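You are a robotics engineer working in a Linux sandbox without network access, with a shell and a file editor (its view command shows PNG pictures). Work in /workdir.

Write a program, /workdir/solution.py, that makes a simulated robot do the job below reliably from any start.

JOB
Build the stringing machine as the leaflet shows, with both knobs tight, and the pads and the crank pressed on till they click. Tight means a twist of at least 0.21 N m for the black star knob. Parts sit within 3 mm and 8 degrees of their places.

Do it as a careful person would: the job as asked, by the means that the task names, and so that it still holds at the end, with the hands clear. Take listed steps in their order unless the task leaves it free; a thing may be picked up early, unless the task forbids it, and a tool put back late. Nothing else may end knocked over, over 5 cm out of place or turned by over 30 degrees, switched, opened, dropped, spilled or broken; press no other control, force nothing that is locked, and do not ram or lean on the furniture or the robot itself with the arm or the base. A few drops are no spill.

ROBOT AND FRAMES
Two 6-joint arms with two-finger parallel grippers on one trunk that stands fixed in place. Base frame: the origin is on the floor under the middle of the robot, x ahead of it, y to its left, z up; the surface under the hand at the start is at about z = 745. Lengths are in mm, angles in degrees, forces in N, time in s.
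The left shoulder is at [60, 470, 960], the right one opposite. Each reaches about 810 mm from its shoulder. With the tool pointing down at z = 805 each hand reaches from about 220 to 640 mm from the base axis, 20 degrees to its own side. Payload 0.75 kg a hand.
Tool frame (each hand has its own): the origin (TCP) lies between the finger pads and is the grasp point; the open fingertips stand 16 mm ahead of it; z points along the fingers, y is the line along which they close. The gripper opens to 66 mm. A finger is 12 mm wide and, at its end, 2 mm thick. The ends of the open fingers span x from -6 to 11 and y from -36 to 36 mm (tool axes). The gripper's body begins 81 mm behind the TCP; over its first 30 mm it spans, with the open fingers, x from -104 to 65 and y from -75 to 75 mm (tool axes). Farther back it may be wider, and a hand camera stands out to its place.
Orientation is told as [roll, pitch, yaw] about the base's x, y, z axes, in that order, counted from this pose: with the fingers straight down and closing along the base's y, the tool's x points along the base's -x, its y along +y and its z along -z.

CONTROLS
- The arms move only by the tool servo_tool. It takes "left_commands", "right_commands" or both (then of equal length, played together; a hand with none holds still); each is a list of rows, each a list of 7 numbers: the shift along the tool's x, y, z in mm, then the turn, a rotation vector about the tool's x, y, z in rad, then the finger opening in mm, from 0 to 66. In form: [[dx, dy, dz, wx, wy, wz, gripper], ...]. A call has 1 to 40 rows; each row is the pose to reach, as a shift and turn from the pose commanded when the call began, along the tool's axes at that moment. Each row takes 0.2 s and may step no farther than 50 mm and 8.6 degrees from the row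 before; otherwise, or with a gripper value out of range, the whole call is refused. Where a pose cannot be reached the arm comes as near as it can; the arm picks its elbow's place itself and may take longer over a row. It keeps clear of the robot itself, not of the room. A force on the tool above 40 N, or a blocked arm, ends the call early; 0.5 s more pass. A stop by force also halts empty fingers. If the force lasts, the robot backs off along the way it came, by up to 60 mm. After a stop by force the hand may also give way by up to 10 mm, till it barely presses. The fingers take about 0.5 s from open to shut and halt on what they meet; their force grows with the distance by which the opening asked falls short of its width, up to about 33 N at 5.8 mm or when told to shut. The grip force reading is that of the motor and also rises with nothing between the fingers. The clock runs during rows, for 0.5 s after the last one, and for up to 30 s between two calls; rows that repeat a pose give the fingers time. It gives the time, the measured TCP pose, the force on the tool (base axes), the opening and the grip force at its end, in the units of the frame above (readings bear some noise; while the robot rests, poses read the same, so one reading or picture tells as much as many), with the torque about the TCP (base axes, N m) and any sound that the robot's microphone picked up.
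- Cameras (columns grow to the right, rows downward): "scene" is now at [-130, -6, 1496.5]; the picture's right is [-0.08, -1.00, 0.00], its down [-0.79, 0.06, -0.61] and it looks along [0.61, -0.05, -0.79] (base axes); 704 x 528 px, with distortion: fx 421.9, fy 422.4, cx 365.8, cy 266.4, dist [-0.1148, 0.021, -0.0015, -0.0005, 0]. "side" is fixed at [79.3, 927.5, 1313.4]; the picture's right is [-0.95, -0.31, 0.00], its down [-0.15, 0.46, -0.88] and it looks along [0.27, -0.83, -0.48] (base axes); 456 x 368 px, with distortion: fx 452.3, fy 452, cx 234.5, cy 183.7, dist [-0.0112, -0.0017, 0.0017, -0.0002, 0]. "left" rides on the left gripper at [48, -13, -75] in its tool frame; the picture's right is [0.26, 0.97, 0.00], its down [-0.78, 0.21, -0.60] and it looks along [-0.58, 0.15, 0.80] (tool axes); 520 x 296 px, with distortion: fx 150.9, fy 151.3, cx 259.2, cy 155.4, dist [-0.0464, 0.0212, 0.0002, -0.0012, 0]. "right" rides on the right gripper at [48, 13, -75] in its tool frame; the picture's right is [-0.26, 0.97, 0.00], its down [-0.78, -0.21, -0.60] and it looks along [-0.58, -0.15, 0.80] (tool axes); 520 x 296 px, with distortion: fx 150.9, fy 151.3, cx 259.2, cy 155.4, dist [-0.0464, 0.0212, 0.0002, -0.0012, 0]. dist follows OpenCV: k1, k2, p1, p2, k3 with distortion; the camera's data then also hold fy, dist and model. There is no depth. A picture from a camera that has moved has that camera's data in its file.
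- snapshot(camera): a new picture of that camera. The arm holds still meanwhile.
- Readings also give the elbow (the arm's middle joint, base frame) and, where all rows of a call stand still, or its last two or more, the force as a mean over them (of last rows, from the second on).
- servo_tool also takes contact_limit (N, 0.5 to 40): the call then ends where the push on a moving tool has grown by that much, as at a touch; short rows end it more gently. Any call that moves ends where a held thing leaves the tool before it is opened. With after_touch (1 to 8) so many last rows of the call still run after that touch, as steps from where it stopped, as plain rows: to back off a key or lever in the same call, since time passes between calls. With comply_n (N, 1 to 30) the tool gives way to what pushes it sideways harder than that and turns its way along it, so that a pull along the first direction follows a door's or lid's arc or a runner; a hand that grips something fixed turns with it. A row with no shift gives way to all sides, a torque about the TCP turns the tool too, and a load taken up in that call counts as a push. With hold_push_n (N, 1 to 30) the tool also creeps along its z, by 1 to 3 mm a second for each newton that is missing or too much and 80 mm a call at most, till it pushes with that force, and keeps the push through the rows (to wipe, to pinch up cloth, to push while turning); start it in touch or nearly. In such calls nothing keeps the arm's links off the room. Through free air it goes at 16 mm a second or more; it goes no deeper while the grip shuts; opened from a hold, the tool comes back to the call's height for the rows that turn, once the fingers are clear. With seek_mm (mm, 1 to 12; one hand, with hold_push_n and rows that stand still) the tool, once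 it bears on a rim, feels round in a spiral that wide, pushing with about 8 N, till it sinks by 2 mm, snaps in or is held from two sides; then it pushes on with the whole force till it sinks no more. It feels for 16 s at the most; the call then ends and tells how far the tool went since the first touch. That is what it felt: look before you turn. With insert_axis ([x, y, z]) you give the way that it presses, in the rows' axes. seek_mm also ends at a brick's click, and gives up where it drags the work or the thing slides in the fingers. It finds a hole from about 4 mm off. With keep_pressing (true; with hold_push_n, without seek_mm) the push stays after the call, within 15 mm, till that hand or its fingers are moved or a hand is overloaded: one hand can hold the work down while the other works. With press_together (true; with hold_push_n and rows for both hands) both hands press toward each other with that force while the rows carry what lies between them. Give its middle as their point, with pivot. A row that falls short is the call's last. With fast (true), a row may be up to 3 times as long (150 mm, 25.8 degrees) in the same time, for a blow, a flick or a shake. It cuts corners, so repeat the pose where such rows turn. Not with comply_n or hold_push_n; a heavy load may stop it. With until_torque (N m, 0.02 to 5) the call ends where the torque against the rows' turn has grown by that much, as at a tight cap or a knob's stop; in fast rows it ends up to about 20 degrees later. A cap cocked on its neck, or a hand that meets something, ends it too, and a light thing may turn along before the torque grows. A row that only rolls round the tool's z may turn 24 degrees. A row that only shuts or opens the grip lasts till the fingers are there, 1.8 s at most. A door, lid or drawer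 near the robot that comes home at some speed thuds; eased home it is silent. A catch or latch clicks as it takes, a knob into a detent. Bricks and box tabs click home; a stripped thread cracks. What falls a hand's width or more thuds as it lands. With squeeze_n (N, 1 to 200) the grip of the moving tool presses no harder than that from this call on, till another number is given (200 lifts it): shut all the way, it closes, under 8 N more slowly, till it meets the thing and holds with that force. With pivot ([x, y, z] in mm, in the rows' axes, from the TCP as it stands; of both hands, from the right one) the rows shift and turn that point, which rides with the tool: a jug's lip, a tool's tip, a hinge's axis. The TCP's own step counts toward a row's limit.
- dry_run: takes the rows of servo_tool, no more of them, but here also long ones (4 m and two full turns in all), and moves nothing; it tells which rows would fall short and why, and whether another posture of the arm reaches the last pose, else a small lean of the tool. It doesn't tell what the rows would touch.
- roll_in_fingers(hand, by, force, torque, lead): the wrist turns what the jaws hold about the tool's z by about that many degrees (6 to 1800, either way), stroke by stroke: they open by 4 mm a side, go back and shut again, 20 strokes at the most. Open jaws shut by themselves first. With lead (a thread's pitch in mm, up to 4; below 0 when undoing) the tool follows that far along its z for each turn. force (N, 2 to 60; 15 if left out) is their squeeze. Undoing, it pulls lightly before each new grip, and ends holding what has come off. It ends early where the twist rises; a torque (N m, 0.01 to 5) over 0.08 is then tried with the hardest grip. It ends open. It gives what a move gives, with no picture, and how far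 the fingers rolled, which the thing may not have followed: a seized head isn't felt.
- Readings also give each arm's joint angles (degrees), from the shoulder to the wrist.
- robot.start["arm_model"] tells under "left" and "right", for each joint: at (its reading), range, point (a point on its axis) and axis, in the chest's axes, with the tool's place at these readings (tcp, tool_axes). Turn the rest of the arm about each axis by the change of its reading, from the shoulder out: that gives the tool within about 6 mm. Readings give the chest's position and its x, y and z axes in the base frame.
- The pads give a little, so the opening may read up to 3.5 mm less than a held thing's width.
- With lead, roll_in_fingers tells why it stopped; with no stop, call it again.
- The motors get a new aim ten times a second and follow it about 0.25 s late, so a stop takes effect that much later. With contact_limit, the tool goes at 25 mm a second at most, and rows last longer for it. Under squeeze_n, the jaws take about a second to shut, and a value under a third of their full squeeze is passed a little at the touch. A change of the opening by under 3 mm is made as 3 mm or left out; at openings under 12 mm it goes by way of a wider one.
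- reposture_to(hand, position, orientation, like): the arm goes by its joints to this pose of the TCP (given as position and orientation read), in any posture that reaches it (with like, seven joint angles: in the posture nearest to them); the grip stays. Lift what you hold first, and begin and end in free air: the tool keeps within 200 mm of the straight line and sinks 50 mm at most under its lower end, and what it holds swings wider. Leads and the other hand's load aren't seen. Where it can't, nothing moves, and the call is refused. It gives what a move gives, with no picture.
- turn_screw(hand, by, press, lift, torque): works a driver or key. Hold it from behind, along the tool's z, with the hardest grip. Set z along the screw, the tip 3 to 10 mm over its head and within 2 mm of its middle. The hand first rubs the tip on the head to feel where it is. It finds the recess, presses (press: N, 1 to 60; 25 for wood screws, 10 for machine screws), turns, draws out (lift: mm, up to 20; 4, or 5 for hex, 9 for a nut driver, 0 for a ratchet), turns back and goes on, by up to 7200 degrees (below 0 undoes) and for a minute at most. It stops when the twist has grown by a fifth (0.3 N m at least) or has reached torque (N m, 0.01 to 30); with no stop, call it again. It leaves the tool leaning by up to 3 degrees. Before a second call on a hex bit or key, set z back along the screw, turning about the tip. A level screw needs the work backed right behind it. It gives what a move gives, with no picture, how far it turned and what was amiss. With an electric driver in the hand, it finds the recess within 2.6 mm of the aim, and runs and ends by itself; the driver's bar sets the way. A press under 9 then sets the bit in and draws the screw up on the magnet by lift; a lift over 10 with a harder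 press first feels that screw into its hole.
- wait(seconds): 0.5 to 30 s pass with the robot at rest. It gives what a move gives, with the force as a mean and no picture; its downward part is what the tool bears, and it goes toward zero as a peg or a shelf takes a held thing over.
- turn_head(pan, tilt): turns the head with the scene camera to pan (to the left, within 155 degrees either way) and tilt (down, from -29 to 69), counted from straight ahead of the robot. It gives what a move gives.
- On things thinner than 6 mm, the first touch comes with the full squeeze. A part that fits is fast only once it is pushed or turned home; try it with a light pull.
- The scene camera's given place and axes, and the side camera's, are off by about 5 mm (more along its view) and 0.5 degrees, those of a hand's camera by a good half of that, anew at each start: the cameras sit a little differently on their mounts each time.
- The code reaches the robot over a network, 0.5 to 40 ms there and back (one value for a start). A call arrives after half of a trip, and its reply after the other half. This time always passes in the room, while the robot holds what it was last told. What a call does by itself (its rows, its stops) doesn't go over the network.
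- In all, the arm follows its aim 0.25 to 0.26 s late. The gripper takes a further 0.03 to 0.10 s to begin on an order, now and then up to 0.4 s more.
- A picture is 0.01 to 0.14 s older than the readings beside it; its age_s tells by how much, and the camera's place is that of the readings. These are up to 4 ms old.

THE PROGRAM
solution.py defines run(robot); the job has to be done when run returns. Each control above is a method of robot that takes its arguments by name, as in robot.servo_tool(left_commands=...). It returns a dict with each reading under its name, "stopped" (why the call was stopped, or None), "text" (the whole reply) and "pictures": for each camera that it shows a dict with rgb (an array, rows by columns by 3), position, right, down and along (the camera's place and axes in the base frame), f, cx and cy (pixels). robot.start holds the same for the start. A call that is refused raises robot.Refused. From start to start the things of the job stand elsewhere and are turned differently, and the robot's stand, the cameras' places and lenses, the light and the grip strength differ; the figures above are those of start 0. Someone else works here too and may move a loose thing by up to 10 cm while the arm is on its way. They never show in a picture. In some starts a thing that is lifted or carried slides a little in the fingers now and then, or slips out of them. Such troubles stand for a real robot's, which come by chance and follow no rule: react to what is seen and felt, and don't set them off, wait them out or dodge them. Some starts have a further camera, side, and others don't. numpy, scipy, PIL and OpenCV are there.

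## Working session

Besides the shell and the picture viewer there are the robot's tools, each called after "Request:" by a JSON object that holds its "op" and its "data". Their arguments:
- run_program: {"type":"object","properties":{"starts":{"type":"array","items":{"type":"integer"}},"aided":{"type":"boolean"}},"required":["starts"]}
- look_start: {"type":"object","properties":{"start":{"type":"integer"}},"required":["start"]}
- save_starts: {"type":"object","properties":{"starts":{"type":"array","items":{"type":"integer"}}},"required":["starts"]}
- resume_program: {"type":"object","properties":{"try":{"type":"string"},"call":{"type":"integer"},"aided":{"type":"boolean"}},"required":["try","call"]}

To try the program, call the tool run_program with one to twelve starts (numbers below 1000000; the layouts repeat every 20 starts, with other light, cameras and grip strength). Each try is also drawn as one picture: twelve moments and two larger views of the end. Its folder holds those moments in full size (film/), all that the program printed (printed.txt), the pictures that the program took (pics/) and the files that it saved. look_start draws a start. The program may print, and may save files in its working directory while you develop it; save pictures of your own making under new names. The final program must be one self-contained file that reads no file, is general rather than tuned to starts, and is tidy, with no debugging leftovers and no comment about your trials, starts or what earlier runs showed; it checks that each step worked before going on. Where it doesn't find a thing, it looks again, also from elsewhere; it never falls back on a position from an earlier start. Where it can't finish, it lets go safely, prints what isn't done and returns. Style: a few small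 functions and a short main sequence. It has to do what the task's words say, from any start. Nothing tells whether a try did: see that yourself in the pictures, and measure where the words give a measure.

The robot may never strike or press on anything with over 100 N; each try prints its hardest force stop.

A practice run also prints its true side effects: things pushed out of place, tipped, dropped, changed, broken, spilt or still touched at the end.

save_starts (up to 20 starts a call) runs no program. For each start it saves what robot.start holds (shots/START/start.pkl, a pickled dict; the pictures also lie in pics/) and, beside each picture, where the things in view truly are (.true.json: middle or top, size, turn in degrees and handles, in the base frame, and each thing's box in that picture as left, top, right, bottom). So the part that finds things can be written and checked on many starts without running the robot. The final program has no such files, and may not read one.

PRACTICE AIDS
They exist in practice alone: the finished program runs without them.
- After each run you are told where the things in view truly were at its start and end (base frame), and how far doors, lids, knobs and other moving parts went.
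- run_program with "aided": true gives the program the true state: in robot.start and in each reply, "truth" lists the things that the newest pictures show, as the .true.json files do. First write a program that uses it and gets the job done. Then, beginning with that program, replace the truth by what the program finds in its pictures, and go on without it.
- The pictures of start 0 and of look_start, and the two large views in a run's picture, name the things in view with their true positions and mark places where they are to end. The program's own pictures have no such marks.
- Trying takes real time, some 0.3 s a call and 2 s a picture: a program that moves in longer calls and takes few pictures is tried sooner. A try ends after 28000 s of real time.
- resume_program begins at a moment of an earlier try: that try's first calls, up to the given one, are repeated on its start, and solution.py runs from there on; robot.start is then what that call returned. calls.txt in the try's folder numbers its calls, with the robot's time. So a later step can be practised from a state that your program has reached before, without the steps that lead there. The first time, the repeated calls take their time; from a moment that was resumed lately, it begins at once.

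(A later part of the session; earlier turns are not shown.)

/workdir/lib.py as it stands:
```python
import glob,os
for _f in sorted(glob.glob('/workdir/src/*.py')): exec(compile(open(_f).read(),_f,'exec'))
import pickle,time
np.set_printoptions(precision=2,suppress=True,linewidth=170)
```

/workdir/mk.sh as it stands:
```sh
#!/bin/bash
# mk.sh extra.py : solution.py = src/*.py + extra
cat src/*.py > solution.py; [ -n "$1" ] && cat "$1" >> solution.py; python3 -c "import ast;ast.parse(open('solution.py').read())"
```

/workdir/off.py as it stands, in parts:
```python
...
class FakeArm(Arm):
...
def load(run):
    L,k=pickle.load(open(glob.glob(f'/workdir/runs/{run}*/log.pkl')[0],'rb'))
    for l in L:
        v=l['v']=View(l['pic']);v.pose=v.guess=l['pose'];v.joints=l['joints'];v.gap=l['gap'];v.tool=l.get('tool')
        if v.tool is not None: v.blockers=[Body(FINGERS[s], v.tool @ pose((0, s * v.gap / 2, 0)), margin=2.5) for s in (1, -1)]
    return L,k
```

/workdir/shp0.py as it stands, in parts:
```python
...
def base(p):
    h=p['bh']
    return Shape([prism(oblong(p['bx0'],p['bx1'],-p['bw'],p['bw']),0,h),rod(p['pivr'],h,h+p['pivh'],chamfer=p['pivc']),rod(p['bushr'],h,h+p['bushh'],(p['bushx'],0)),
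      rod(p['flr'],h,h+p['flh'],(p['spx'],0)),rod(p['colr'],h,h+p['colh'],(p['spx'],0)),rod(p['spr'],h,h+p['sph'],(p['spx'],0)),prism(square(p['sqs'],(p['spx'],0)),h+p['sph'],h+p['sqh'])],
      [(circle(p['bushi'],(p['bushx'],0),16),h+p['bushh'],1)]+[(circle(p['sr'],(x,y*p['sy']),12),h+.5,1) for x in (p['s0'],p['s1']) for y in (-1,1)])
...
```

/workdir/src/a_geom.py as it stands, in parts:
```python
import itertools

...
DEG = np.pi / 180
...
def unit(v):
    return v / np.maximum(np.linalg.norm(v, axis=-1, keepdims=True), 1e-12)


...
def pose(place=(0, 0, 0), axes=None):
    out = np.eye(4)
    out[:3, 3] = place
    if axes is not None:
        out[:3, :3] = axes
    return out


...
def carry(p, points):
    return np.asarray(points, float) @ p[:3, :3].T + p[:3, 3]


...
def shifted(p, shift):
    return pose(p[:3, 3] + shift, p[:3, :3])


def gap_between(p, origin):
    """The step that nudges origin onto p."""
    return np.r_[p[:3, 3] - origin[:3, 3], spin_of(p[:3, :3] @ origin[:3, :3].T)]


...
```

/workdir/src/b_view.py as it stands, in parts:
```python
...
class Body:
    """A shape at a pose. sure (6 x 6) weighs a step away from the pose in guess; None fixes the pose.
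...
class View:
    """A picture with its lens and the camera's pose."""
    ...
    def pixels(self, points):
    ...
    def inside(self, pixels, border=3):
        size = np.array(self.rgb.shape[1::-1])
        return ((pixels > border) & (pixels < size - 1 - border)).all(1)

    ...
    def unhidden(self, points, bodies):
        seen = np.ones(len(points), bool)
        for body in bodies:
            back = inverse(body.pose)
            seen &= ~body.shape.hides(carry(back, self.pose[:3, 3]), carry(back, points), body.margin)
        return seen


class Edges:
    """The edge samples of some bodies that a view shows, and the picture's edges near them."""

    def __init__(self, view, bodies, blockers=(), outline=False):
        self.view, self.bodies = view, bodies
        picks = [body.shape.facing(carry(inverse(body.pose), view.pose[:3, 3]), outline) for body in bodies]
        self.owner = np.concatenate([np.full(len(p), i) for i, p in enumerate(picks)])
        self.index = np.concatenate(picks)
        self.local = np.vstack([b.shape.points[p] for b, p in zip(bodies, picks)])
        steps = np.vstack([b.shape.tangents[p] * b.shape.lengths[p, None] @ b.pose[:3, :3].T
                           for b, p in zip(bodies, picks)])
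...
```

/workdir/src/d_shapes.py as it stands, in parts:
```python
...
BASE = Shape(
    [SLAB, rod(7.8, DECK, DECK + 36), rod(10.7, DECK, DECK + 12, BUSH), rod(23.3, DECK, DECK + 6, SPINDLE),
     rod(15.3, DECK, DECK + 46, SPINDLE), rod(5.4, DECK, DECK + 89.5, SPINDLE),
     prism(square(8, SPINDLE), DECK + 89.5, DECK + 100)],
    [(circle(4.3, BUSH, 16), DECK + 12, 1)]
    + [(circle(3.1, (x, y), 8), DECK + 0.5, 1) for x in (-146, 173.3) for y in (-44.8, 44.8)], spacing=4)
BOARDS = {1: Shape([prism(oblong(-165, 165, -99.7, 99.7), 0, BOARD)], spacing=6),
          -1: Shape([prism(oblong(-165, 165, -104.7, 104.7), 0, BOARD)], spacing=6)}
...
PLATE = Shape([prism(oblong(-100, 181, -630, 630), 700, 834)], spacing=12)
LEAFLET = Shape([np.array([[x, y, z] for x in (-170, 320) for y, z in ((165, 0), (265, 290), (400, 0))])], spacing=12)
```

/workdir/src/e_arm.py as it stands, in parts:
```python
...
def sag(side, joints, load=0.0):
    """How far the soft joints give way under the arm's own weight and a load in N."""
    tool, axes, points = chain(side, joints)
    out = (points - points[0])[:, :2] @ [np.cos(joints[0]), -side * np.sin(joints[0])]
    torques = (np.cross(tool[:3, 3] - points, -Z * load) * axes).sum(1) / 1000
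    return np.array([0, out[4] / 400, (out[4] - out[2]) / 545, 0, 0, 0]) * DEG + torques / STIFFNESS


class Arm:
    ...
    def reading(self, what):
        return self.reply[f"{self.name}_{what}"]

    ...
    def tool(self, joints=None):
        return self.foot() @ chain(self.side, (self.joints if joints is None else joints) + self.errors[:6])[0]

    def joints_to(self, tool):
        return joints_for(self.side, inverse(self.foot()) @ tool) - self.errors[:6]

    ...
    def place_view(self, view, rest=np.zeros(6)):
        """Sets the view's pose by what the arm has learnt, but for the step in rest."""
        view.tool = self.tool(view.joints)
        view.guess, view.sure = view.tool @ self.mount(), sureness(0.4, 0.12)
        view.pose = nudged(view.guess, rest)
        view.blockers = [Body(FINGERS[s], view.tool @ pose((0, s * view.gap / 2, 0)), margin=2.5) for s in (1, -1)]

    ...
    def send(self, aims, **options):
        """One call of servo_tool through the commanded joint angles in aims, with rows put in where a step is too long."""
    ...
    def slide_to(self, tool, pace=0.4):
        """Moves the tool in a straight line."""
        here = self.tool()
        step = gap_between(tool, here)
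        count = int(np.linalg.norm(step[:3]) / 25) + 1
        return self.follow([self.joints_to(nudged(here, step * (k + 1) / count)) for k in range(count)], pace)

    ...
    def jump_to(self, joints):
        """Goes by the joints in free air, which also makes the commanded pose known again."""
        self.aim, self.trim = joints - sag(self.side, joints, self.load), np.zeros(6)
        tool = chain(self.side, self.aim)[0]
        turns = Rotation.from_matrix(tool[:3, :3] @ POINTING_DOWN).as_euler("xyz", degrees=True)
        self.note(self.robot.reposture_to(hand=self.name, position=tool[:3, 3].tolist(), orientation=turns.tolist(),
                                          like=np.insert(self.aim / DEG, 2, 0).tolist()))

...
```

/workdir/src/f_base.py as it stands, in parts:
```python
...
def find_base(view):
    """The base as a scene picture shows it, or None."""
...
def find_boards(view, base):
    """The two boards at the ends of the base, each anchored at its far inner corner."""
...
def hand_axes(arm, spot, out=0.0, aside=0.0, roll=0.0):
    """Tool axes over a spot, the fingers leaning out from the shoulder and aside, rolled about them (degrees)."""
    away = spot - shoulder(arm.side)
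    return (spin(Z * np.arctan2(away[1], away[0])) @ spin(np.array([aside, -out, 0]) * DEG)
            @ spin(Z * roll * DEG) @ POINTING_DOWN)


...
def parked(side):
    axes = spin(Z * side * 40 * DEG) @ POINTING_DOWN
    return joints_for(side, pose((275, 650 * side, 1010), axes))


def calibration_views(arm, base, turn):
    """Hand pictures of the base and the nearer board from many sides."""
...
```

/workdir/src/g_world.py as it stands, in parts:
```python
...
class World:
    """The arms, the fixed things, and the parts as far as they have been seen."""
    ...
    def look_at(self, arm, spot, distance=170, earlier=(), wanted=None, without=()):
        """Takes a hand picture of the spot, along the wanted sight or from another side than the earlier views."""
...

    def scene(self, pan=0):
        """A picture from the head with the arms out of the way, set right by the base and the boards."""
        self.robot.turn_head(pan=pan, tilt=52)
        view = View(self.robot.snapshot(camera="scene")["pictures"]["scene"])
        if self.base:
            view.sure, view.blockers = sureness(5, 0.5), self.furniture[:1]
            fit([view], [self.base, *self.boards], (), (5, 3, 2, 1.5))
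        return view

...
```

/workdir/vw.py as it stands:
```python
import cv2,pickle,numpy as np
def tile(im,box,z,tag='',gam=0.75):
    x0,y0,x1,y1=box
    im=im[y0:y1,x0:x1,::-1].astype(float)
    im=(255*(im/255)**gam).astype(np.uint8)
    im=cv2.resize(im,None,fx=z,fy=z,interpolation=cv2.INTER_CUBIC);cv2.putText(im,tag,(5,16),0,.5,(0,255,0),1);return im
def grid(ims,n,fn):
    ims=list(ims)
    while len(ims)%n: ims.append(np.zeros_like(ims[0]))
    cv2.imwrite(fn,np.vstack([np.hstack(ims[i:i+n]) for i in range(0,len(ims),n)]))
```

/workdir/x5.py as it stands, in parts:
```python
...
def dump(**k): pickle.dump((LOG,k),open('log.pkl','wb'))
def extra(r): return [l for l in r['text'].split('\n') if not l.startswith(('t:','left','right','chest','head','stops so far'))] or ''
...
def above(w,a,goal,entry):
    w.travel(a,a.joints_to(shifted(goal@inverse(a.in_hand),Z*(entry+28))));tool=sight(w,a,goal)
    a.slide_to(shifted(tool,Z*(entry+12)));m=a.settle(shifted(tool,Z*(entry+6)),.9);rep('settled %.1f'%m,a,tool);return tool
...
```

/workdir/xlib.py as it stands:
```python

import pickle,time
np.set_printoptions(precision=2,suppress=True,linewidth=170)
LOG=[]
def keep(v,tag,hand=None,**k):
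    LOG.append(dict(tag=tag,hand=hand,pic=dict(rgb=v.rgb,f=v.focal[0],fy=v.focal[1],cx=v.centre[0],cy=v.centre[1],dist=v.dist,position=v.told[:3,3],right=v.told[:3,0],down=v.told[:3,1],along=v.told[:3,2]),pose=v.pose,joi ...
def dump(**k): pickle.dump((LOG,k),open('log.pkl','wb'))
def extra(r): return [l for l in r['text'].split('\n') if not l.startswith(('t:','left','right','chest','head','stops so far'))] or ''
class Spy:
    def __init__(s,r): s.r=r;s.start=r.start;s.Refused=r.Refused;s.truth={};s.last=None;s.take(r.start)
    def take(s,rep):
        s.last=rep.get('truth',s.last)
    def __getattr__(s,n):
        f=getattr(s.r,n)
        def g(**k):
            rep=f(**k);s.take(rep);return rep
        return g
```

View /workdir/v/b.png

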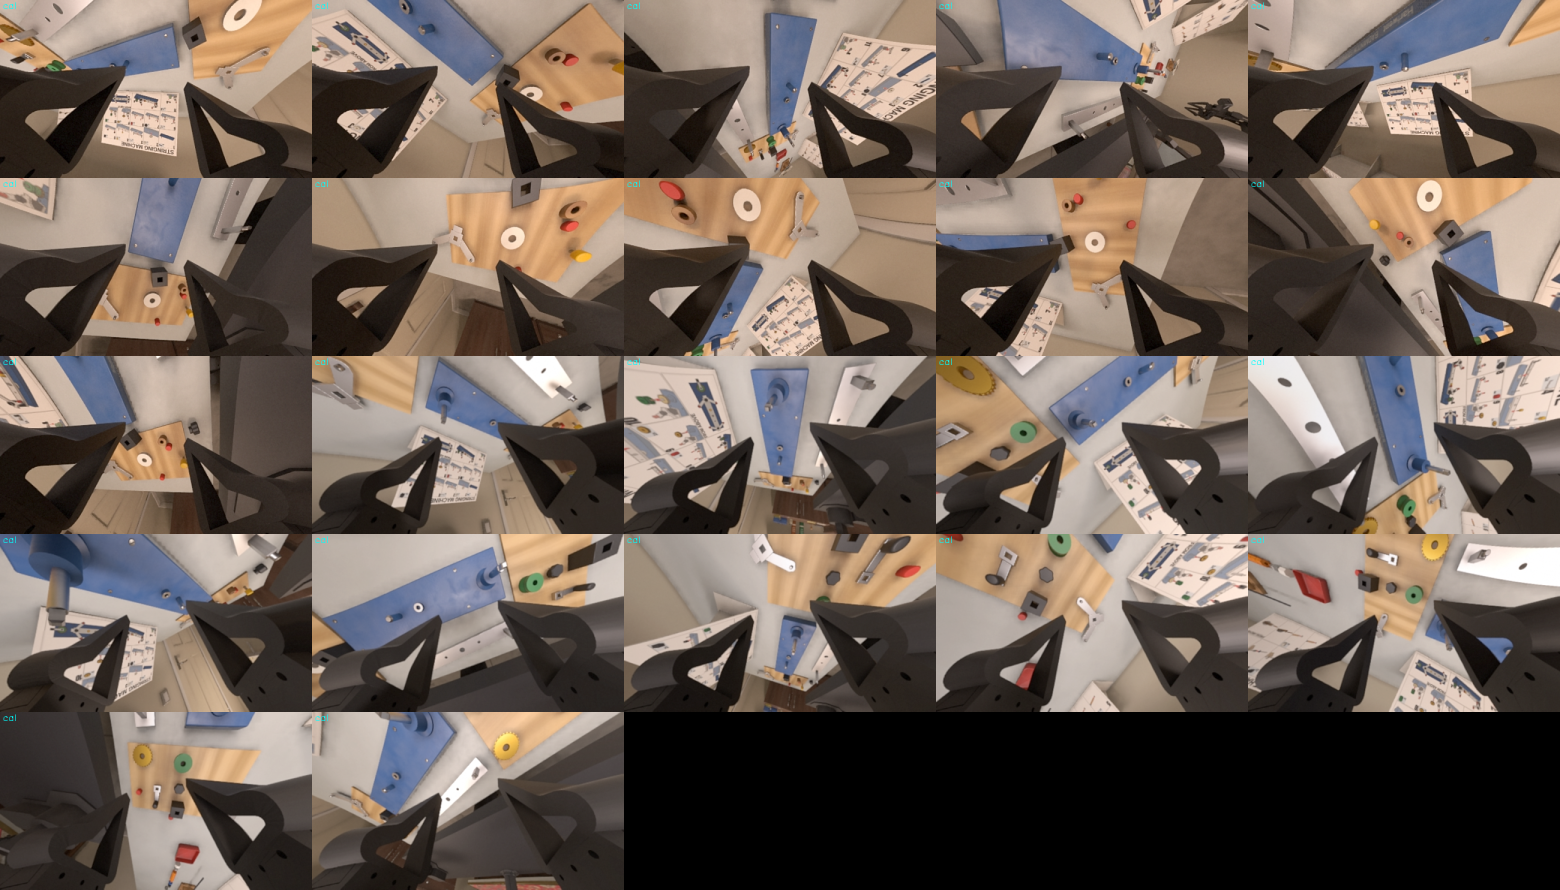

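```bash
cd /workdir; cat x6run.py x5run.py; for r in 016 017 018; do echo == $r; tail -n 32 runs/${r}_start0/solution.py | sed -n '/def screw\|def stroke\|def run/,$p' | cut -c1-260; done
```

```text
def run(robot):
    robot,w=resume(robot,'/workdir/runs/011_start0/s0.pkl',());B=w.base.pose;bar=w.P['bar']
    try:
        for x in (150,-150):
            place=flat(x,0,59,np.pi*(x>0));part,a,tool,width=bring(w,'fork',bar,place,23);lower(a,tool,(23,8));let_go(w,a,part,bar,place,width,23,'fork%d'%x)
        for a in w.arms: w.park(a)
    finally: dump(base=B)
def run(robot):
    robot,w=resume(robot,'/workdir/runs/011_start0/s0.pkl',());B=w.base.pose;a=w.arms[0];bar=w.P['bar']
    try:
      for at in ((-163,0),(-150,14)):
        spot=carry(B,[*at,DECK+71]);tool=pose(spot,hand_axes(a,spot,0,0,0))@pose((-5,0,-16));a.opening=0
        w.travel(a,a.joints_to(shifted(tool,Z*40)));a.slide_to(shifted(tool,Z*6));a.settle(shifted(tool,Z*4))
        for d in (0,3,6,9,12,15,18,22,26,10,-3):
            a.slide_to(shifted(tool,-Z*d),.2);v=a.look();measure(w,v);print(d,gap_between(a.tool(),tool)[:3],a.reading('contact_force'),rel(bar),tr(robot,'bar'))
        a.slide_to(shifted(tool,Z*40))
    finally: dump(base=B)
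== 016
def run(robot):
    robot,w=resume(robot,'/workdir/runs/011_start0/s0.pkl',('forks',));B=w.base.pose;bar=w.P['bar']
    try:
        place=flat(150,0,68.2);part,a,tool,width=bring(w,'knob',bar,place,14)
        a.slide_to(shifted(tool,Z*4),.15);rep('probe',a,tool);a.look();print(tr(robot,'knob'))
        if gap_between(a.tool(),tool)[2]>12: a.seek(6);rep('seek',a,tool)
        a.look();print(tr(robot,'knob'));pickle.dump((tool,a.in_hand,a.aim,w.helper.aim,w.ht),open('k.pkl','wb'))
        r=robot.roll_in_fingers(hand=a.name,by=720,force=15,torque=0.3,lead=1.25);a.note(r);print(r['text']);rep('rolled',a,tool);a.look();print(tr(robot,'knob'))
    finally: dump(base=B)
== 017
def run(robot):
    robot,w=resume(robot,'/workdir/runs/011_start0/s0.pkl',('forks',));B=w.base.pose;bar=w.P['bar'];bar.sure=sureness([.5,.5,.05],[.05,.05,1.5])
    for p in w.built[3:]: p.sure=sureness([.5,.5,.05],[.05,.05,3])
    KINDS['knob'].costs[KINDS['knob'].grips[:,2,2]>-.999]+=30
    try:
        place=flat(150,0,68.2);part,a,tool,width=bring(w,'knob',bar,place,14)
        a.slide_to(shifted(tool,Z*5),.15);rep('probe',a,tool);a.look();print(tr(robot,'knob'))
        if gap_between(a.tool(),tool)[2]>11: a.seek(6);rep('seek',a,tool);a.look();print(tr(robot,'knob'))
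        axis=pose((a.tool()@a.in_hand)[:3,3]);tool=shifted(tool,gap_between(a.tool(),tool)[:3]*[1,1,0]);j6=a.joints[5]/DEG;print('j',a.joints/DEG)
        sg=np.sign(a.joints_to(about(axis,tool,5))[5]-a.joints_to(tool)[5]);hi=60*np.floor((160-sg*j6)/60);lo=hi-240;z=gap_between(a.tool(),tool)[2]-2;cur=0;tot=0
        for k in range(14):
            while cur>lo:
                st=min(60,cur-lo);turn(a,axis,tool,cur,cur-st,z,z-st/360*1.25,until_torque=.25);tot+=st
                ang=wrapped(gap_between(a.tool(),about(axis,tool,cur-st))[5])/DEG;cur-=st;z-=st/360*1.25
                print(k,cur,'z %.1f/%.1f lag %.1f'%(gap_between(a.tool(),tool)[2],z,ang),a.reading('contact_force'),a.reading('ft_torque'),a.gap,extra(a.reply))
                if a.reply['stopped']: break
            a.look();print(tr(robot,'knob')[-1:])
            if a.reply['stopped']: break
            a.fingers_to(42);turn(a,axis,tool,cur,hi,z+2,z+2);cur=hi;a.fingers_to(0)
        pickle.dump((axis,tool,cur+ang,z,w.helper.aim,w.ht),open('k.pkl','wb'))
    finally: dump(base=B)
== 018
def run(robot):
    robot=Spy(robot);w=load_state(robot,'/workdir/runs/011_start0/s0.pkl');a=w.arms[1];a.opening=0;j0=a.joints.copy();t0=a.tool()
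    sg=np.sign(a.joints_to(t0@flat(0,0,0,.1))[5]-j0[5])
    for k in range(1,40):
        a.send([j0+sg*np.eye(6)[5]*(k*.5 if k<12 else 6+(k-12)*3)*DEG]*2);a.look()
        print(k,'cmd %.1f got %.1f'%(sg*(a.aim-j0)[5]/DEG,sg*(a.joints-j0)[5]/DEG),a.reading('ft_torque')[2],a.gap,[t['yaw'] for t in truth_of(robot) if 'knob' in t['name'] or 'bar' in t['name']],extra(a.reply))
        if a.reply['stopped'] or extra(a.reply): break
```

```bash
cd /workdir; cut -c1-230 runs/021_start0/printed.txt | head -30; echo; cut -c1-230 runs/017_start0/printed.txt | tail -32
```

```text
pad right cost 3.2 lean 20 open 36 agree 0.70 0.0s [ 270.33 -374.28  753.83]
  down 1.0 t1054 [-0.01 -0.86 -0.9  -0.14  0.06 -0.28] F [1.2, 0.1, 4.2] M [-0.02, 0.07, -0.05] gap 35.8 
  shut t1055 [-0.41 -1.06 -1.11 -0.13 -0.02  0.09] F [2.5, -0.1, 1.8] M [-0.01, -0.04, 0.11] gap 16.6 
  lift t1059 [ 0.2  -0.63  0.25  0.23 -0.26  0.27] F [-1.4, 0.7, -7.5] M [0.06, -0.16, -0.01] gap 16.6 
  poke cost 3.5 lean 17
  touch t1080 [ 0.29 -0.57  2.06 -0.35 -0.17  0.22] F [-0.6, 1.5, 8.7] M [0.14, 0.19, 0.0] gap 0.0 
  hold t1082 [ 0.54 -0.46  1.69 -0.57 -0.25 -0.12] F [1.1, 0.8, 30.1] M [-0.08, 0.16, -0.08] gap 0.0 
  in hand moved [-0.21  0.18  0.11  0.02 -0.03 -0.01] agree 0.98 view [ 0.15 -0.92  0.13  0.17  0.16  0.01] bar [ 0.15 -0.24 -0.    0.   -0.   -0.71]
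  settled 0.9 t1103 [ 0.6   0.51 18.72  0.19 -0.35 -0.14] F [2.6, 2.4, 4.1] M [-0.17, 0.07, 0.13] gap 16.6 
  probe t1105 [ 1.85  0.29 10.54  0.25 -0.56 -0.19] F [-0.7, -1.6, 6.3] M [-0.14, 0.1, -0.06] gap 16.6 
  seek t1108 [ 2.83  0.44  1.41  0.72 -0.81 -0.37] F [0.7, 0.4, 0.4] M [0.03, -0.12, -0.06] gap 16.6 ['the right tool went since the first touch: [1.0, -0.2, -9.4]', 'stopped in row 3 (right hand): it sank and bears again, or is h
  seat t1110 [ 3.18  1.56  6.41  0.58 -0.94 -0.02] F [1.6, 0.9, -1.0] M [-0.06, 0.01, -0.11] gap 16.6 
  press t1112 [ 2.07  0.79  6.44  0.18 -0.49 -0.  ] F [-13.5, -14.1, -1.6] M [0.07, -0.08, -0.05] gap 16.6 
    [('bar', [436, 74, 832], 90, 0), ('pin', [436, 15, 804], -134, 0), ('pad', [506, -33, 875], -77, 0)]
  press t1113 [ 2.11  0.48  2.05  0.24 -0.57 -0.02] F [4.2, 4.2, 4.1] M [-0.09, 0.11, -0.1] gap 16.6 
    [('bar', [436, 74, 832], 90, 0), ('pin', [436, 15, 804], -134, 0), ('pad', [506, -33, 871], -77, 0)]
  press t1115 [ 2.32 -0.51  0.52  0.04 -0.49 -0.05] F [3.1, 2.2, 6.8] M [0.05, 0.11, -0.04] gap 16.6 
    [('bar', [436, 74, 832], 90, 1), ('pin', [436, 15, 803], -134, 1), ('pad', [506, -34, 869], -77, 0)]
  press t1117 [ 3.13 -1.89 -1.45 -0.37 -0.18 -0.17] F [-8.1, -9.3, 7.0] M [0.1, -0.18, -0.01] gap 16.6 
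    [('bar', [437, 74, 833], 89, 2), ('pin', [436, 15, 803], -135, 2), ('pad', [507, -36, 867], -77, 1)]
  press t1119 [ 4.75 -2.71 -3.81 -0.24 -0.47 -0.21] F [4.7, 1.9, 11.8] M [0.11, 0.02, 0.08] gap 16.6 
    [('bar', [438, 73, 833], 89, 4), ('pin', [437, 15, 804], -135, 4), ('pad', [508, -36, 865], -77, 1)]
  press t1120 [ 4.79 -2.81 -5.03 -0.23 -0.06 -0.21] F [3.3, -0.3, 14.1] M [0.26, 0.08, -0.02] gap 16.6 ['heard: snap']
    [('bar', [438, 73, 833], 89, 4), ('pin', [436, 15, 804], -135, 3), ('pad', [508, -36, 864], -78, 1)]
  open t1122  F [4.4, 0.3, 15.7] M [0.12, 0.15, 0.01] gap 26.2 
  helper t1125 [ 1.84 -0.85  4.   -1.12 -0.06  0.34] F [1.0, -0.1, 1.3] M [-0.03, 0.11, 0.08] gap 0.0 
  ended [ 0.45 -0.17  1.31  0.37 -0.66 -0.7 ] bar [-0.34 -0.8   0.01 -0.01  0.03  0.37] agree 0.59 [('pin', [436, 15, 804], -135, 0), ('pad', [506, -33, 870], -76, 0)]
wheel right cost 0.1 lean 0 open 66 agree 0.59 0.0s [ 282.08 -265.41  754.19]
  down 0.6 t1169 [-1.62 -0.73 -1.03 -0.08  0.2  -0.12] F [-0.8, -0.4, 3.1] M [0.11, -0.02, 0.06] gap 65.9 
  shut t1170 [-1.21 -1.24 -1.03 -0.07  0.21 -0.52] F [1.3, 1.7, 4.5] M [-0.26, -0.07, -0.09] gap 55.4 

3 -60.0 z 3.6/2.1 lag 0.4 [-10.1, -12.8, 1.0] [-0.05, -0.18, 0.14] 26.9 
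3 -120.0 z 3.7/1.9 lag 0.3 [-13.6, -12.7, 0.3] [-0.17, -0.48, 0.15] 26.9 
[(' knob', [436.0, -75.0, 877.0], -29.0, 1)]
4 60.0 z 3.0/1.7 lag -0.1 [5.5, 4.6, 0.0] [0.19, -0.16, 0.15] 26.9 
4 0.0 z 2.6/1.5 lag 0.2 [0.7, 0.1, -1.1] [0.19, -0.23, 0.16] 26.9 
4 -60.0 z 2.7/1.3 lag 0.2 [-11.5, -12.3, 0.5] [0.05, -0.09, 0.14] 26.9 
4 -120.0 z 2.7/1.1 lag 0.3 [-13.4, -12.8, 0.7] [-0.08, -0.37, 0.14] 26.9 
[(' knob', [436.0, -75.0, 876.0], 91.0, 0)]
5 60.0 z 2.3/0.9 lag 0.0 [12.3, 10.7, 1.6] [0.14, 0.09, 0.14] 26.9 
5 0.0 z 1.8/0.7 lag 0.5 [-0.5, -1.1, -2.3] [0.16, -0.28, 0.16] 26.9 
5 -60.0 z 1.5/0.4 lag 0.3 [-8.2, -10.4, 0.7] [0.1, -0.05, 0.14] 26.9 
5 -120.0 z 1.8/0.2 lag 0.4 [-13.0, -13.6, -0.9] [0.04, -0.35, 0.16] 26.9 
[(' knob', [436.0, -75.0, 875.0], -149.0, 0)]
6 60.0 z 1.2/0.0 lag 0.2 [9.9, 9.9, 2.4] [-0.11, 0.04, 0.14] 26.9 
6 0.0 z 0.8/-0.2 lag 0.5 [-1.1, -1.5, -2.6] [0.19, -0.29, 0.16] 26.9 
6 -60.0 z 1.0/-0.4 lag 0.5 [-11.2, -12.3, -0.2] [0.02, -0.06, 0.16] 26.9 
6 -120.0 z 1.7/-0.6 lag 0.4 [-12.9, -13.9, 0.1] [0.01, -0.31, 0.14] 26.9 
[(' knob', [435.0, -75.0, 874.0], -29.0, 1)]
7 60.0 z 1.7/-0.8 lag -0.1 [12.1, 11.2, 2.0] [0.07, 0.15, 0.15] 26.9 
7 0.0 z 1.3/-1.0 lag 0.3 [0.3, -1.4, -1.3] [0.15, -0.29, 0.16] 26.9 
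7 -60.0 z 1.5/-1.2 lag 0.4 [-9.8, -12.3, 0.9] [-0.01, -0.23, 0.16] 26.9 
7 -120.0 z 1.3/-1.4 lag 0.3 [-8.4, -7.6, -0.2] [-0.27, -0.33, 0.21] 26.9 
[(' knob', [437.0, -75.0, 873.0], 91.0, 0)]
8 60.0 z 0.6/-1.6 lag 0.1 [11.3, 10.2, 2.3] [0.09, 0.07, 0.15] 26.9 
8 0.0 z -0.0/-1.8 lag 0.4 [-0.8, -2.8, -2.0] [0.24, -0.24, 0.15] 26.9 
8 -60.0 z -0.1/-2.1 lag 0.3 [-11.8, -13.2, 0.3] [0.01, -0.12, 0.18] 26.9 
8 -120.0 z 0.0/-2.3 lag 0.3 [-11.6, -12.2, -0.2] [-0.1, -0.36, 0.18] 26.9 
[(' knob', [435.0, -75.0, 872.0], -149.0, 0)]
9 60.0 z -1.3/-2.5 lag 0.2 [12.4, 12.8, 1.5] [-0.07, -0.25, 0.11] 26.9 
9 0.0 z -1.2/-2.7 lag 0.6 [0.4, 0.5, -2.9] [0.34, -0.23, 0.21] 26.9 
9 -60.0 z -0.2/-2.9 lag 28.6 [-5.7, -5.5, -1.1] [0.16, 0.01, -0.33] 26.9 ['stopped in row 6 (right hand): the torque grew by the amount asked; the commanded pose is now the measured one']
[(' knob', [434.0, -75.0, 872.0], 60.0, 0)]
```

```bash
cd /workdir; cat > t6.py <<'E'
from off import *
import json
class Rb:
    pass
def layout(s):
    st=pickle.load(open(f'shots/{s}/start.pkl','rb'));v=View(st['pictures']['scene']);b=find_base(v);T={}
    for f in glob.glob(f'shots/{s}/pics/*.true.json'):
        for t in json.load(open(f))['things']:
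            if t['centre'][1]>-680: T[t['name'],tuple(t['centre'])]=t
    return st,v,b,list(T.values())
if __name__=='__main__':
  out={}
  for s in range(20):
    st,v,b,T=layout(s);out[s]=(b.pose,[x.pose for x in find_boards(v,b)],T);V=[]
    for n in ('left','right'):
        a=FakeArm(n);pic=st['pictures'][n]
        def follow(c,a=a): a.joints=c[-1]
        def look(a=a,pic=pic):
            w=View(pic);w.joints=a.joints;w.gap=66;a.place_view(w);return w
        a.follow,a.look=follow,look;V+=calibration_views(a,b,0)
    P=np.array([t['centre'] for t in T]);cnt=np.zeros(len(P))
    for w in V:
        d=P-w.pose[:3,3];ok=w.inside(w.pixels(P),12)&w.unhidden(P,[Body(x.shape,x.pose,margin=4) for x in w.blockers]+[Body(PLATE,np.eye(4)),b])&(d@w.pose[:3,2]>0)&(np.linalg.norm(d,axis=1)<400)&(unit(d)[:,2]<-.55)
        cnt+=ok
    print(s,len(V),len(out[s][1]),cnt.astype(int),[(t['name'][-5:],t['centre'][:2]) for t,c in zip(T,cnt) if c<2])
  pickle.dump(out,open('layouts.pkl','wb'))
E
python3 t6.py
```

```text
0 20 2 [7 3 3 9 3 7 2 3 7 2 5 4 6 4 2 5] []
1 20 2 [2 5 3 3 3 5 4 2 6 7 6 2 6 1 2 7] [('e pad', [278.0, -507.0])]
2 20 2 [2 3 3 1 3 3 1 3 6 3 7 6 7 1 1 4] [('tower', [297.0, 444.0]), (' fork', [591.0, -459.0]), ('e pad', [285.0, -304.0]), ('e pad', [288.0, -514.0])]
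3 20 2 [8 5 5 7 3 6 1 1 7 4 2 4 7 2 3 7] [(' fork', [610.0, -360.0]), ('wheel', [340.0, -252.0])]
4 20 2 [1 5 2 2 5 3 3 4 6 4 2 2 7 4 4 5] [(' ring', [370.0, 141.0])]
5 20 2 [8 4 4 2 2 3 2 5 6 3 4 7 7 1 2 4] [('e pad', [238.0, -577.0])]
6 20 2 [3 4 5 3 4 7 3 3 6 7 2 5 6 2 1 1] [('e pad', [252.0, -470.0]), ('crank', [314.0, -484.0])]
7 20 2 [8 3 7 3 4 3 3 3 6 3 6 6 4 1 1 7] [('e pad', [253.0, -330.0]), ('e pad', [249.0, -307.0])]
8 20 2 [3 3 7 3 3 7 4 3 7 2 7 7 7 1 0 6] [('e pad', [229.0, -280.0]), ('e pad', [206.0, -429.0])]
9 20 2 [5 3 7 2 3 3 4 5 6 3 7 8 6 1 3 5] [('e pad', [287.0, -315.0])]
10 20 2 [3 3 1 4 4 3 3 5 6 3 4 5 6 1 1 6] [('k pin', [241.0, 287.0]), ('e pad', [236.0, -385.0]), ('e pad', [257.0, -544.0])]
11 20 2 [9 3 5 6 3 4 3 6 6 6 4 3 6 2 1 7] [('e pad', [310.0, -280.0])]
12 20 2 [7 2 7 2 1 3 2 5 6 3 5 3 5 3 5 7] [(' fork', [648.0, 294.0])]
13 20 2 [2 3 6 1 3 6 3 2 6 7 3 5 5 1 5 6] [('tower', [207.0, 206.0]), ('e pad', [230.0, -561.0])]
14 20 2 [8 3 4 2 1 3 4 6 7 4 6 3 5 2 1 6] [(' fork', [626.0, 330.0]), ('e pad', [279.0, -575.0])]
15 20 2 [7 4 7 3 3 6 3 3 6 6 7 1 2 1 1 5] [('e pad', [275.0, 520.0]), ('e pad', [285.0, -370.0]), ('e pad', [288.0, -268.0])]
16 20 2 [5 3 1 3 4 3 1 6 6 8 3 5 5 5 3 6] [('k pin', [238.0, 234.0]), (' fork', [557.0, -522.0])]
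17 20 2 [7 3 8 3 1 3 1 5 7 4 1 2 5 3 1 7] [(' fork', [646.0, 380.0]), (' fork', [611.0, -453.0]), ('e pad', [324.0, 434.0]), ('e pad', [261.0, -340.0])]
18 20 2 [9 4 7 3 1 4 2 6 7 4 7 7 6 1 1 4] [(' fork', [661.0, 390.0]), ('e pad', [305.0, -502.0]), ('e pad', [273.0, -295.0])]
19 20 2 [7 3 2 5 2 5 4 3 6 3 1 6 3 3 2 7] [('e pad', [219.0, 308.0])]
```

```bash
cd /workdir; cat > fake.py <<'E'
from off import *
LAY=pickle.load(open('/workdir/layouts.pkl','rb'))
class DryArm(Arm):
    def __init__(s,name,pic):
        s.name=name;s.side=1 if name=='left' else -1;s.errors=np.zeros(18);s.gap=66;s.pic=pic;s.opening=66;s.held=s.in_hand=None;s.load=0;s.joints=parked(s.side);s.push=0
    def follow(s,c,pace=1): s.joints=c[-1];return True
    def look(s):
        w=View(s.pic);w.joints=s.joints;w.gap=66;s.place_view(w);return w
def dry_world(s):
    st=pickle.load(open(f'/workdir/shots/{s}/start.pkl','rb'));w=World.__new__(World);w.arms=[DryArm(n,st['pictures'][n]) for n in ('left','right')]
    w.arms[0].other,w.arms[1].other=w.arms[::-1];B,boards,T=LAY[s];w.base=Body(BASE,B);w.boards=[Body(BOARDS[k],p) for k,p in zip((1,-1),boards)]
    w.furniture=[Body(PLATE,np.eye(4)),Body(LEAFLET,B)];w.loose=[];w.built=[];w.helper=None;w.other_hand=[];return w,T
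E
cat > t7.py <<'E'
from fake import *
def sweep(w,arm):
    x=-300 if arm.side>0 else 415
    return [w.look_at(arm,carry(w.base.pose,[x+arm.side*along,across-35,0]),250,wanted=-Z) for along,across in ((-70,170),(70,170),(70,0),(-70,0),(-70,-170),(70,-170))]
for s in range(20):
    w,T=dry_world(s);t0=time.time();V=[v for a in w.arms for v in sweep(w,a)]
    P=np.array([t['centre'] for t in T]);cnt=np.zeros(len(P))
    for v in V:
        d=P-v.pose[:3,3];cnt+=v.inside(v.pixels(P),12)&v.unhidden(P,[Body(x.shape,x.pose,margin=4) for x in v.blockers]+[Body(PLATE,np.eye(4)),w.base])&(d@v.pose[:3,2]>0)&(np.linalg.norm(d,axis=1)<400)&(unit(d)[:,2]<-.55)
    print(s,'%.1fs'%(time.time()-t0),cnt.astype(int),[(t['name'][-5:],t['centre'][:2]) for t,c in zip(T,cnt) if c<2])
E
python3 t7.py
```

```text
0 1.6s [4 0 2 2 3 5 3 1 2 2 1 5 3 6 2 3] [('e bar', [269.0, -31.0]), ('wheel', [276.0, -266.0]), ('e pad', [303.0, 334.0])]
1 1.6s [3 1 3 3 2 3 4 2 4 4 5 2 3 2 2 1] [('e bar', [339.0, 0.0]), ('crank', [370.0, -424.0])]
2 1.6s [3 0 4 2 2 3 3 4 3 3 4 5 2 3 2 2] [('e bar', [311.0, -78.0])]
3 1.6s [3 0 4 2 2 5 3 4 2 3 3 4 6 3 1 2] [('e bar', [320.0, 58.0]), ('e pad', [397.0, -413.0])]
4 1.6s [3 2 4 3 4 2 4 2 5 2 4 2 3 3 3 2] []
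5 1.6s [3 0 5 2 4 5 2 2 2 2 2 4 4 1 2 5] [('e bar', [279.0, -162.0]), ('e pad', [238.0, -577.0])]
6 1.7s [5 0 3 4 1 2 4 2 4 4 2 3 3 3 2 2] [('e bar', [289.0, 34.0]), (' fork', [587.0, 309.0])]
7 1.6s [2 0 2 4 1 3 2 3 2 3 2 3 5 4 3 4] [('e bar', [330.0, -8.0]), (' fork', [565.0, 354.0])]
8 1.6s [2 0 3 6 3 5 3 1 2 2 3 4 3 2 1 2] [('e bar', [268.0, -10.0]), ('wheel', [287.0, -257.0]), ('e pad', [206.0, -429.0])]
9 1.6s [2 0 3 3 2 4 1 3 2 3 3 2 3 3 1 3] [('e bar', [345.0, 8.0]), (' fork', [569.0, -302.0]), ('e pad', [347.0, -466.0])]
10 1.6s [2 0 2 4 3 6 3 2 3 2 3 3 4 2 1 5] [('e bar', [256.0, -141.0]), ('e pad', [257.0, -544.0])]
11 1.6s [3 0 4 4 2 5 3 5 3 3 3 3 4 4 3 4] [('e bar', [381.0, 66.0])]
12 1.7s [4 0 3 2 3 6 3 2 2 3 4 2 4 1 1 1] [('e bar', [314.0, -144.0]), ('e pad', [302.0, -566.0]), ('e pad', [390.0, -323.0]), ('crank', [328.0, -468.0])]
13 1.5s [3 0 2 2 2 4 2 2 2 5 4 4 3 1 1 1] [('e bar', [239.0, -32.0]), ('e pad', [230.0, -561.0]), ('e pad', [430.0, -313.0]), ('crank', [324.0, -479.0])]
14 1.6s [3 0 3 2 3 4 3 3 4 4 5 2 3 2 2 3] [('e bar', [338.0, -109.0])]
15 1.6s [4 1 3 5 3 3 3 3 4 2 2 2 2 2 2 2] [('e bar', [330.0, 30.0])]
16 1.6s [3 0 1 2 3 6 3 2 3 4 4 3 4 1 1 5] [('e bar', [246.0, -67.0]), ('k pin', [238.0, 234.0]), ('e pad', [354.0, -311.0]), ('e pad', [261.0, -564.0])]
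17 1.6s [2 0 2 4 3 5 3 1 2 4 2 3 4 3 2 3] [('e bar', [327.0, -81.0]), ('wheel', [341.0, -347.0])]
18 1.5s [2 0 2 2 3 6 4 1 2 3 4 3 4 2 2 3] [('e bar', [347.0, -5.0]), ('wheel', [338.0, -365.0])]
19 1.6s [3 0 1 4 4 4 2 2 2 1 2 3 6 2 2 4] [('e bar', [247.0, -133.0]), ('k pin', [257.0, 353.0]), (' knob', [266.0, 185.0])]
```

```bash
cd /workdir; python3 - <<'E'
import re
s=open('src/g_world.py').read()
s=s.replace('''    def scene(self, pan=0):''','''    def cover(self, spots, views=()):
        """Adds hand pictures to the views till each spot has been seen twice from near by."""
        views = list(views)
        for arm in self.arms:
            open_spots = spots[(spots[:, 1] - self.base.pose[1, 3] + 40) * arm.side > 0]
            while True:
                open_spots = open_spots[sum((view.shows(open_spots) for view in views), np.zeros(len(open_spots))) < 2]
                if not len(open_spots):
                    break
                near = np.linalg.norm(open_spots[:, None] - open_spots, axis=2) < 90
                best = np.argmax(near.sum(1) - np.linalg.norm(open_spots - arm.tool()[:3, 3], axis=1) / 100)
                with contextlib.suppress(Setback):
                    views.append(self.look_at(arm, open_spots[best], 250, wanted=-Z))
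                open_spots = np.delete(open_spots, best, 0)
        return views

    def scene(self, pan=0):''')
open('src/g_world.py','w').write(s)
s=open('src/b_view.py').read()
s=s.replace('''

class Edges:''','''
    def shows(self, points):
        """Which points it shows from near by and from well above."""
        rays = points - self.pose[:3, 3]
        return (self.inside(self.pixels(points), 12) & self.unhidden(points, self.blockers)
                & (np.linalg.norm(rays, axis=1) < 400) & (unit(rays)[:, 2] < -0.55))


class Edges:''')
open('src/b_view.py','w').write(s)
s=open('src/a_geom.py').read()
s=s.replace('import itertools','import contextlib\nimport itertools')
open('src/a_geom.py','w').write(s)
E
cat > t7.py <<'E'
from fake import *
def table_spots(w):
    spots=carry(w.base.pose,[(x,y,15) for x in range(-440,580,50) for y in range(-270,200,50) if x<-165 or x>275 or y<-70])
    return spots[spots[:,0]>w.furniture[0].pose[0,3]+205]
for s in range(0,20,2):
    w,T=dry_world(s);t0=time.time();V=[v for a in w.arms for v in calibration_views(a,w.base,0)];V=w.cover(table_spots(w),V)
    P=np.array([t['centre'] for t in T]);cnt=sum(v.shows(P)*1 for v in V);w,T=dry_world(s)
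    print(s,len(V),len(w.cover(table_spots(w))),len(w.cover(P[3]+[(x,y,0) for x in range(-100,101,50) for y in range(-100,101,50)])),'%.1fs'%(time.time()-t0),cnt.astype(int),[(t['name'][-5:],t['centre'][:2]) for t,c in zip(T,cnt) if c<2])
E
python3 t7.py
```

```text
0 28 23 5 5.1s [ 9  3  6 11  4  8  5  4  8  5 10  5  8  7  4  7] []
2 27 22 4 4.6s [4 3 5 3 4 7 3 6 8 4 9 9 9 4 4 7] []
4 29 20 5 4.5s [ 3  5  3  4  6  6  3  7  8  6  4  4 12  8  9  7] []
6 27 20 4 4.3s [5 6 7 6 5 7 5 5 6 8 4 6 6 3 3 4] []
8 27 22 5 4.9s [ 6  3 10  4  4  9  6  4  7  5 10 11  8  3  2  6] []
10 26 19 4 4.1s [6 4 3 6 4 4 4 7 8 5 6 7 7 4 2 6] []
12 26 19 4 3.8s [8 3 9 4 4 4 3 7 7 5 7 4 6 6 7 9] []
14 31 20 5 4.6s [11  3  6  5  2  7  5  9 12  5  8  7 10  4  4 12] []
16 26 19 4 4.0s [7 4 3 5 5 4 2 9 7 8 5 6 6 8 5 6] []
18 26 21 5 4.5s [9 5 7 5 3 7 3 6 7 4 8 7 6 4 3 7] []
```

```bash
cd /workdir; cat > x8run.py <<'E'
def run(robot):
    w=World(robot);a,b=w.arms
    for x in w.arms: x.jump_to(parked(x.side))
    P={x:pose((430,300*x.side,930),hand_axes(x,np.array([430,300*x.side,930]),10)) for x in w.arms}
    def show(tag): print(tag,[(gap_between(x.tool(),P[x])[:3].round(1).tolist(),x.reading('contact_force')[2]) for x in w.arms],extra(a.reply))
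    def updown():
        for x in w.arms: x.slide_to(shifted(P[x],Z*50));x.slide_to(P[x])
    for x in w.arms: x.follow([x.joints_to(P[x])])
    for rep in range(2):
        updown();show('base')
        a.send([a.aim+np.eye(6)[5]*k*DEG for k in (5,10,15,20)],until_torque=.02);show('torque stop')
        a.send([a.aim]*4);show('still');updown();show('after');updown();show('after2')
        for x in w.arms: x.jump_to(x.joints)
        updown();show('jumped')
        a.send([a.joints_to(shifted(P[a],Z*k))-sag(1,a.joints) for k in (-3,-6,-9,-12,-15,-18)][::-1] ,contact_limit=.5);show('contact stop')
        a.send([a.aim]*4);show('still');updown();show('after')
        for x in w.arms: x.jump_to(x.joints)
    print('sag mm',gap_between(a.tool(a.joints+sag(1,a.joints)),a.tool())[:3])
E
cat xlib.py x8run.py > x5.py; ./mk.sh x5.py
```

```text
(no output)
```

Request:
{"op": "run_program", "data": {"starts": [0]}}

```text
start 0: the program ran to its end; ended at 128 s after 60 calls; force stops 0; side effects: none; picture: runs/022_start0/film.png
truly, at the start (base frame, mm): white bearing ring middle [398.0, 371.0, 760.0], turned -71.0 degrees; turntable bar middle [269.0, -31.0, 786.0], turned 95.0 degrees; yellow lock pin middle [268.0, 383.0, 775.0], turned 95.0 degrees; black tower middle [405.0, 284.0, 776.0], turned 18.0 degrees; support fork middle [558.0, 400.0, 765.0], turned 74.0 degrees; black tower middle [396.0, -413.0, 776.0], turned 90.0 degrees; support fork middle [564.0, -386.0, 765.0], turned -140.0 degrees; toothed wheel middle [276.0, -266.0, 759.0], turned 161.0 degrees; green string drum middle [386.0, -274.0, 771.0], turned 90.0 degrees; black star knob middle [230.0, 297.0, 759.0], turned 100.0 degrees; red side pad middle [303.0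, 334.0, 764.0], turned 141.0 degrees; red side pad middle [357.0, 455.0, 764.0], turned 106.0 degrees; black star knob middle [391.0, -345.0, 765.0], turned 90.0 degrees; red side pad middle [383.0, -464.0, 755.0], turned -12.0 degrees; red side pad middle [264.0, -373.0, 764.0], turned -9.0 degrees; winding crank middle [324.0, -379.0, 774.0], turned -90.0 degrees
truly, at the end (base frame, mm): white bearing ring middle [398.0, 371.0, 760.0], turned -71.0 degrees; turntable bar middle [269.0, -31.0, 786.0], turned 95.0 degrees; yellow lock pin middle [268.0, 383.0, 775.0], turned 95.0 degrees; black tower middle [405.0, 284.0, 776.0], turned 18.0 degrees; support fork middle [558.0, 400.0, 765.0], turned 74.0 degrees; black tower middle [396.0, -413.0, 776.0], turned 90.0 degrees; support fork middle [564.0, -386.0, 765.0], turned -140.0 degrees; toothed wheel middle [276.0, -266.0, 759.0], turned 161.0 degrees; green string drum middle [386.0, -274.0, 771.0], turned 90.0 degrees; black star knob middle [230.0, 297.0, 759.0], turned 100.0 degrees; red side pad middle [303.0, 334.0, 764.0], turned 141.0 degrees; red side pad middle [357.0, 455.0, 764.0], turned 106.0 degrees; black star knob middle [391.0, -345.0, 765.0], turned 90.0 degrees; red side pad middle [383.0, -464.0, 755.0], turned -12.0 degrees; red side pad middle [264.0, -373.0, 764.0], turned -9.0 degrees; winding crank middle [324.0, -379.0, 774.0], turned -90.0 degrees
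base [([0.6, 0.8, 0.4], 4.2), ([-0.2, -0.0, 0.8], 3.8)] 
torque stop [([0.2, 0.6, -0.7], 2.0), ([-0.3, 0.0, 0.2], 3.8)] 
still [([0.1, 0.7, -0.9], 1.8), ([-0.5, 0.0, 0.0], 4.0)] 
after [([-0.4, -0.7, -0.6], 4.0), ([-0.7, -0.5, 1.3], 3.0)] 
after2 [([-1.3, -1.9, -1.0], 3.5), ([0.7, -0.4, 0.3], 3.4)] 
jumped [([0.3, 1.8, 0.0], 3.3), ([0.7, -0.7, 0.7], 4.2)] 
contact stop [([-1.7, 2.8, -3.4], -3.4), ([0.2, -0.8, 0.4], -1.1)] ["stopped in row 1 (left hand): the force on the tool changed by as much as was asked; the commanded pose now lies on the row's line, as far along as the tool got"]
still [([-1.8, 2.9, -3.3], -1.8), ([0.2, -0.8, 0.5], -0.9)] 
after [([2.7, -2.4, 9.3], 2.9), ([3.1, 3.4, 8.7], 3.2)] 
base [([-0.8, 0.8, 0.4], 2.9), ([-0.1, 1.4, 1.4], 3.7)] 
torque stop [([-1.4, 0.9, -1.5], 1.0), ([-0.4, 1.5, 0.4], 2.4)] 
still [([-1.4, 1.0, -1.7], 0.5), ([-0.5, 1.5, 0.2], 2.7)] 
after [([0.0, 0.3, -0.6], 3.2), ([0.5, -0.7, 0.4], 3.2)] 
after2 [([0.1, -1.1, 0.4], 3.4), ([-0.4, 0.6, 2.0], 3.3)] 
jumped [([0.1, 1.5, -0.5], 3.9), ([-0.4, 1.2, 0.9], 3.6)] 
contact stop [([-0.7, 1.8, -3.5], -1.7), ([-0.8, 1.0, 0.7], -1.7)] ["stopped in row 1 (left hand): the force on the tool changed by as much as was asked; the commanded pose now lies on the row's line, as far along as the tool got"]
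still [([-2.1, 2.7, -3.5], -0.7), ([-0.8, 1.0, 0.7], -0.6)] 
after [([1.4, 0.3, 10.0], 3.5), ([3.0, 2.5, 7.8], 4.3)] 
sag mm [-2.9   1.34 -9.34]
```

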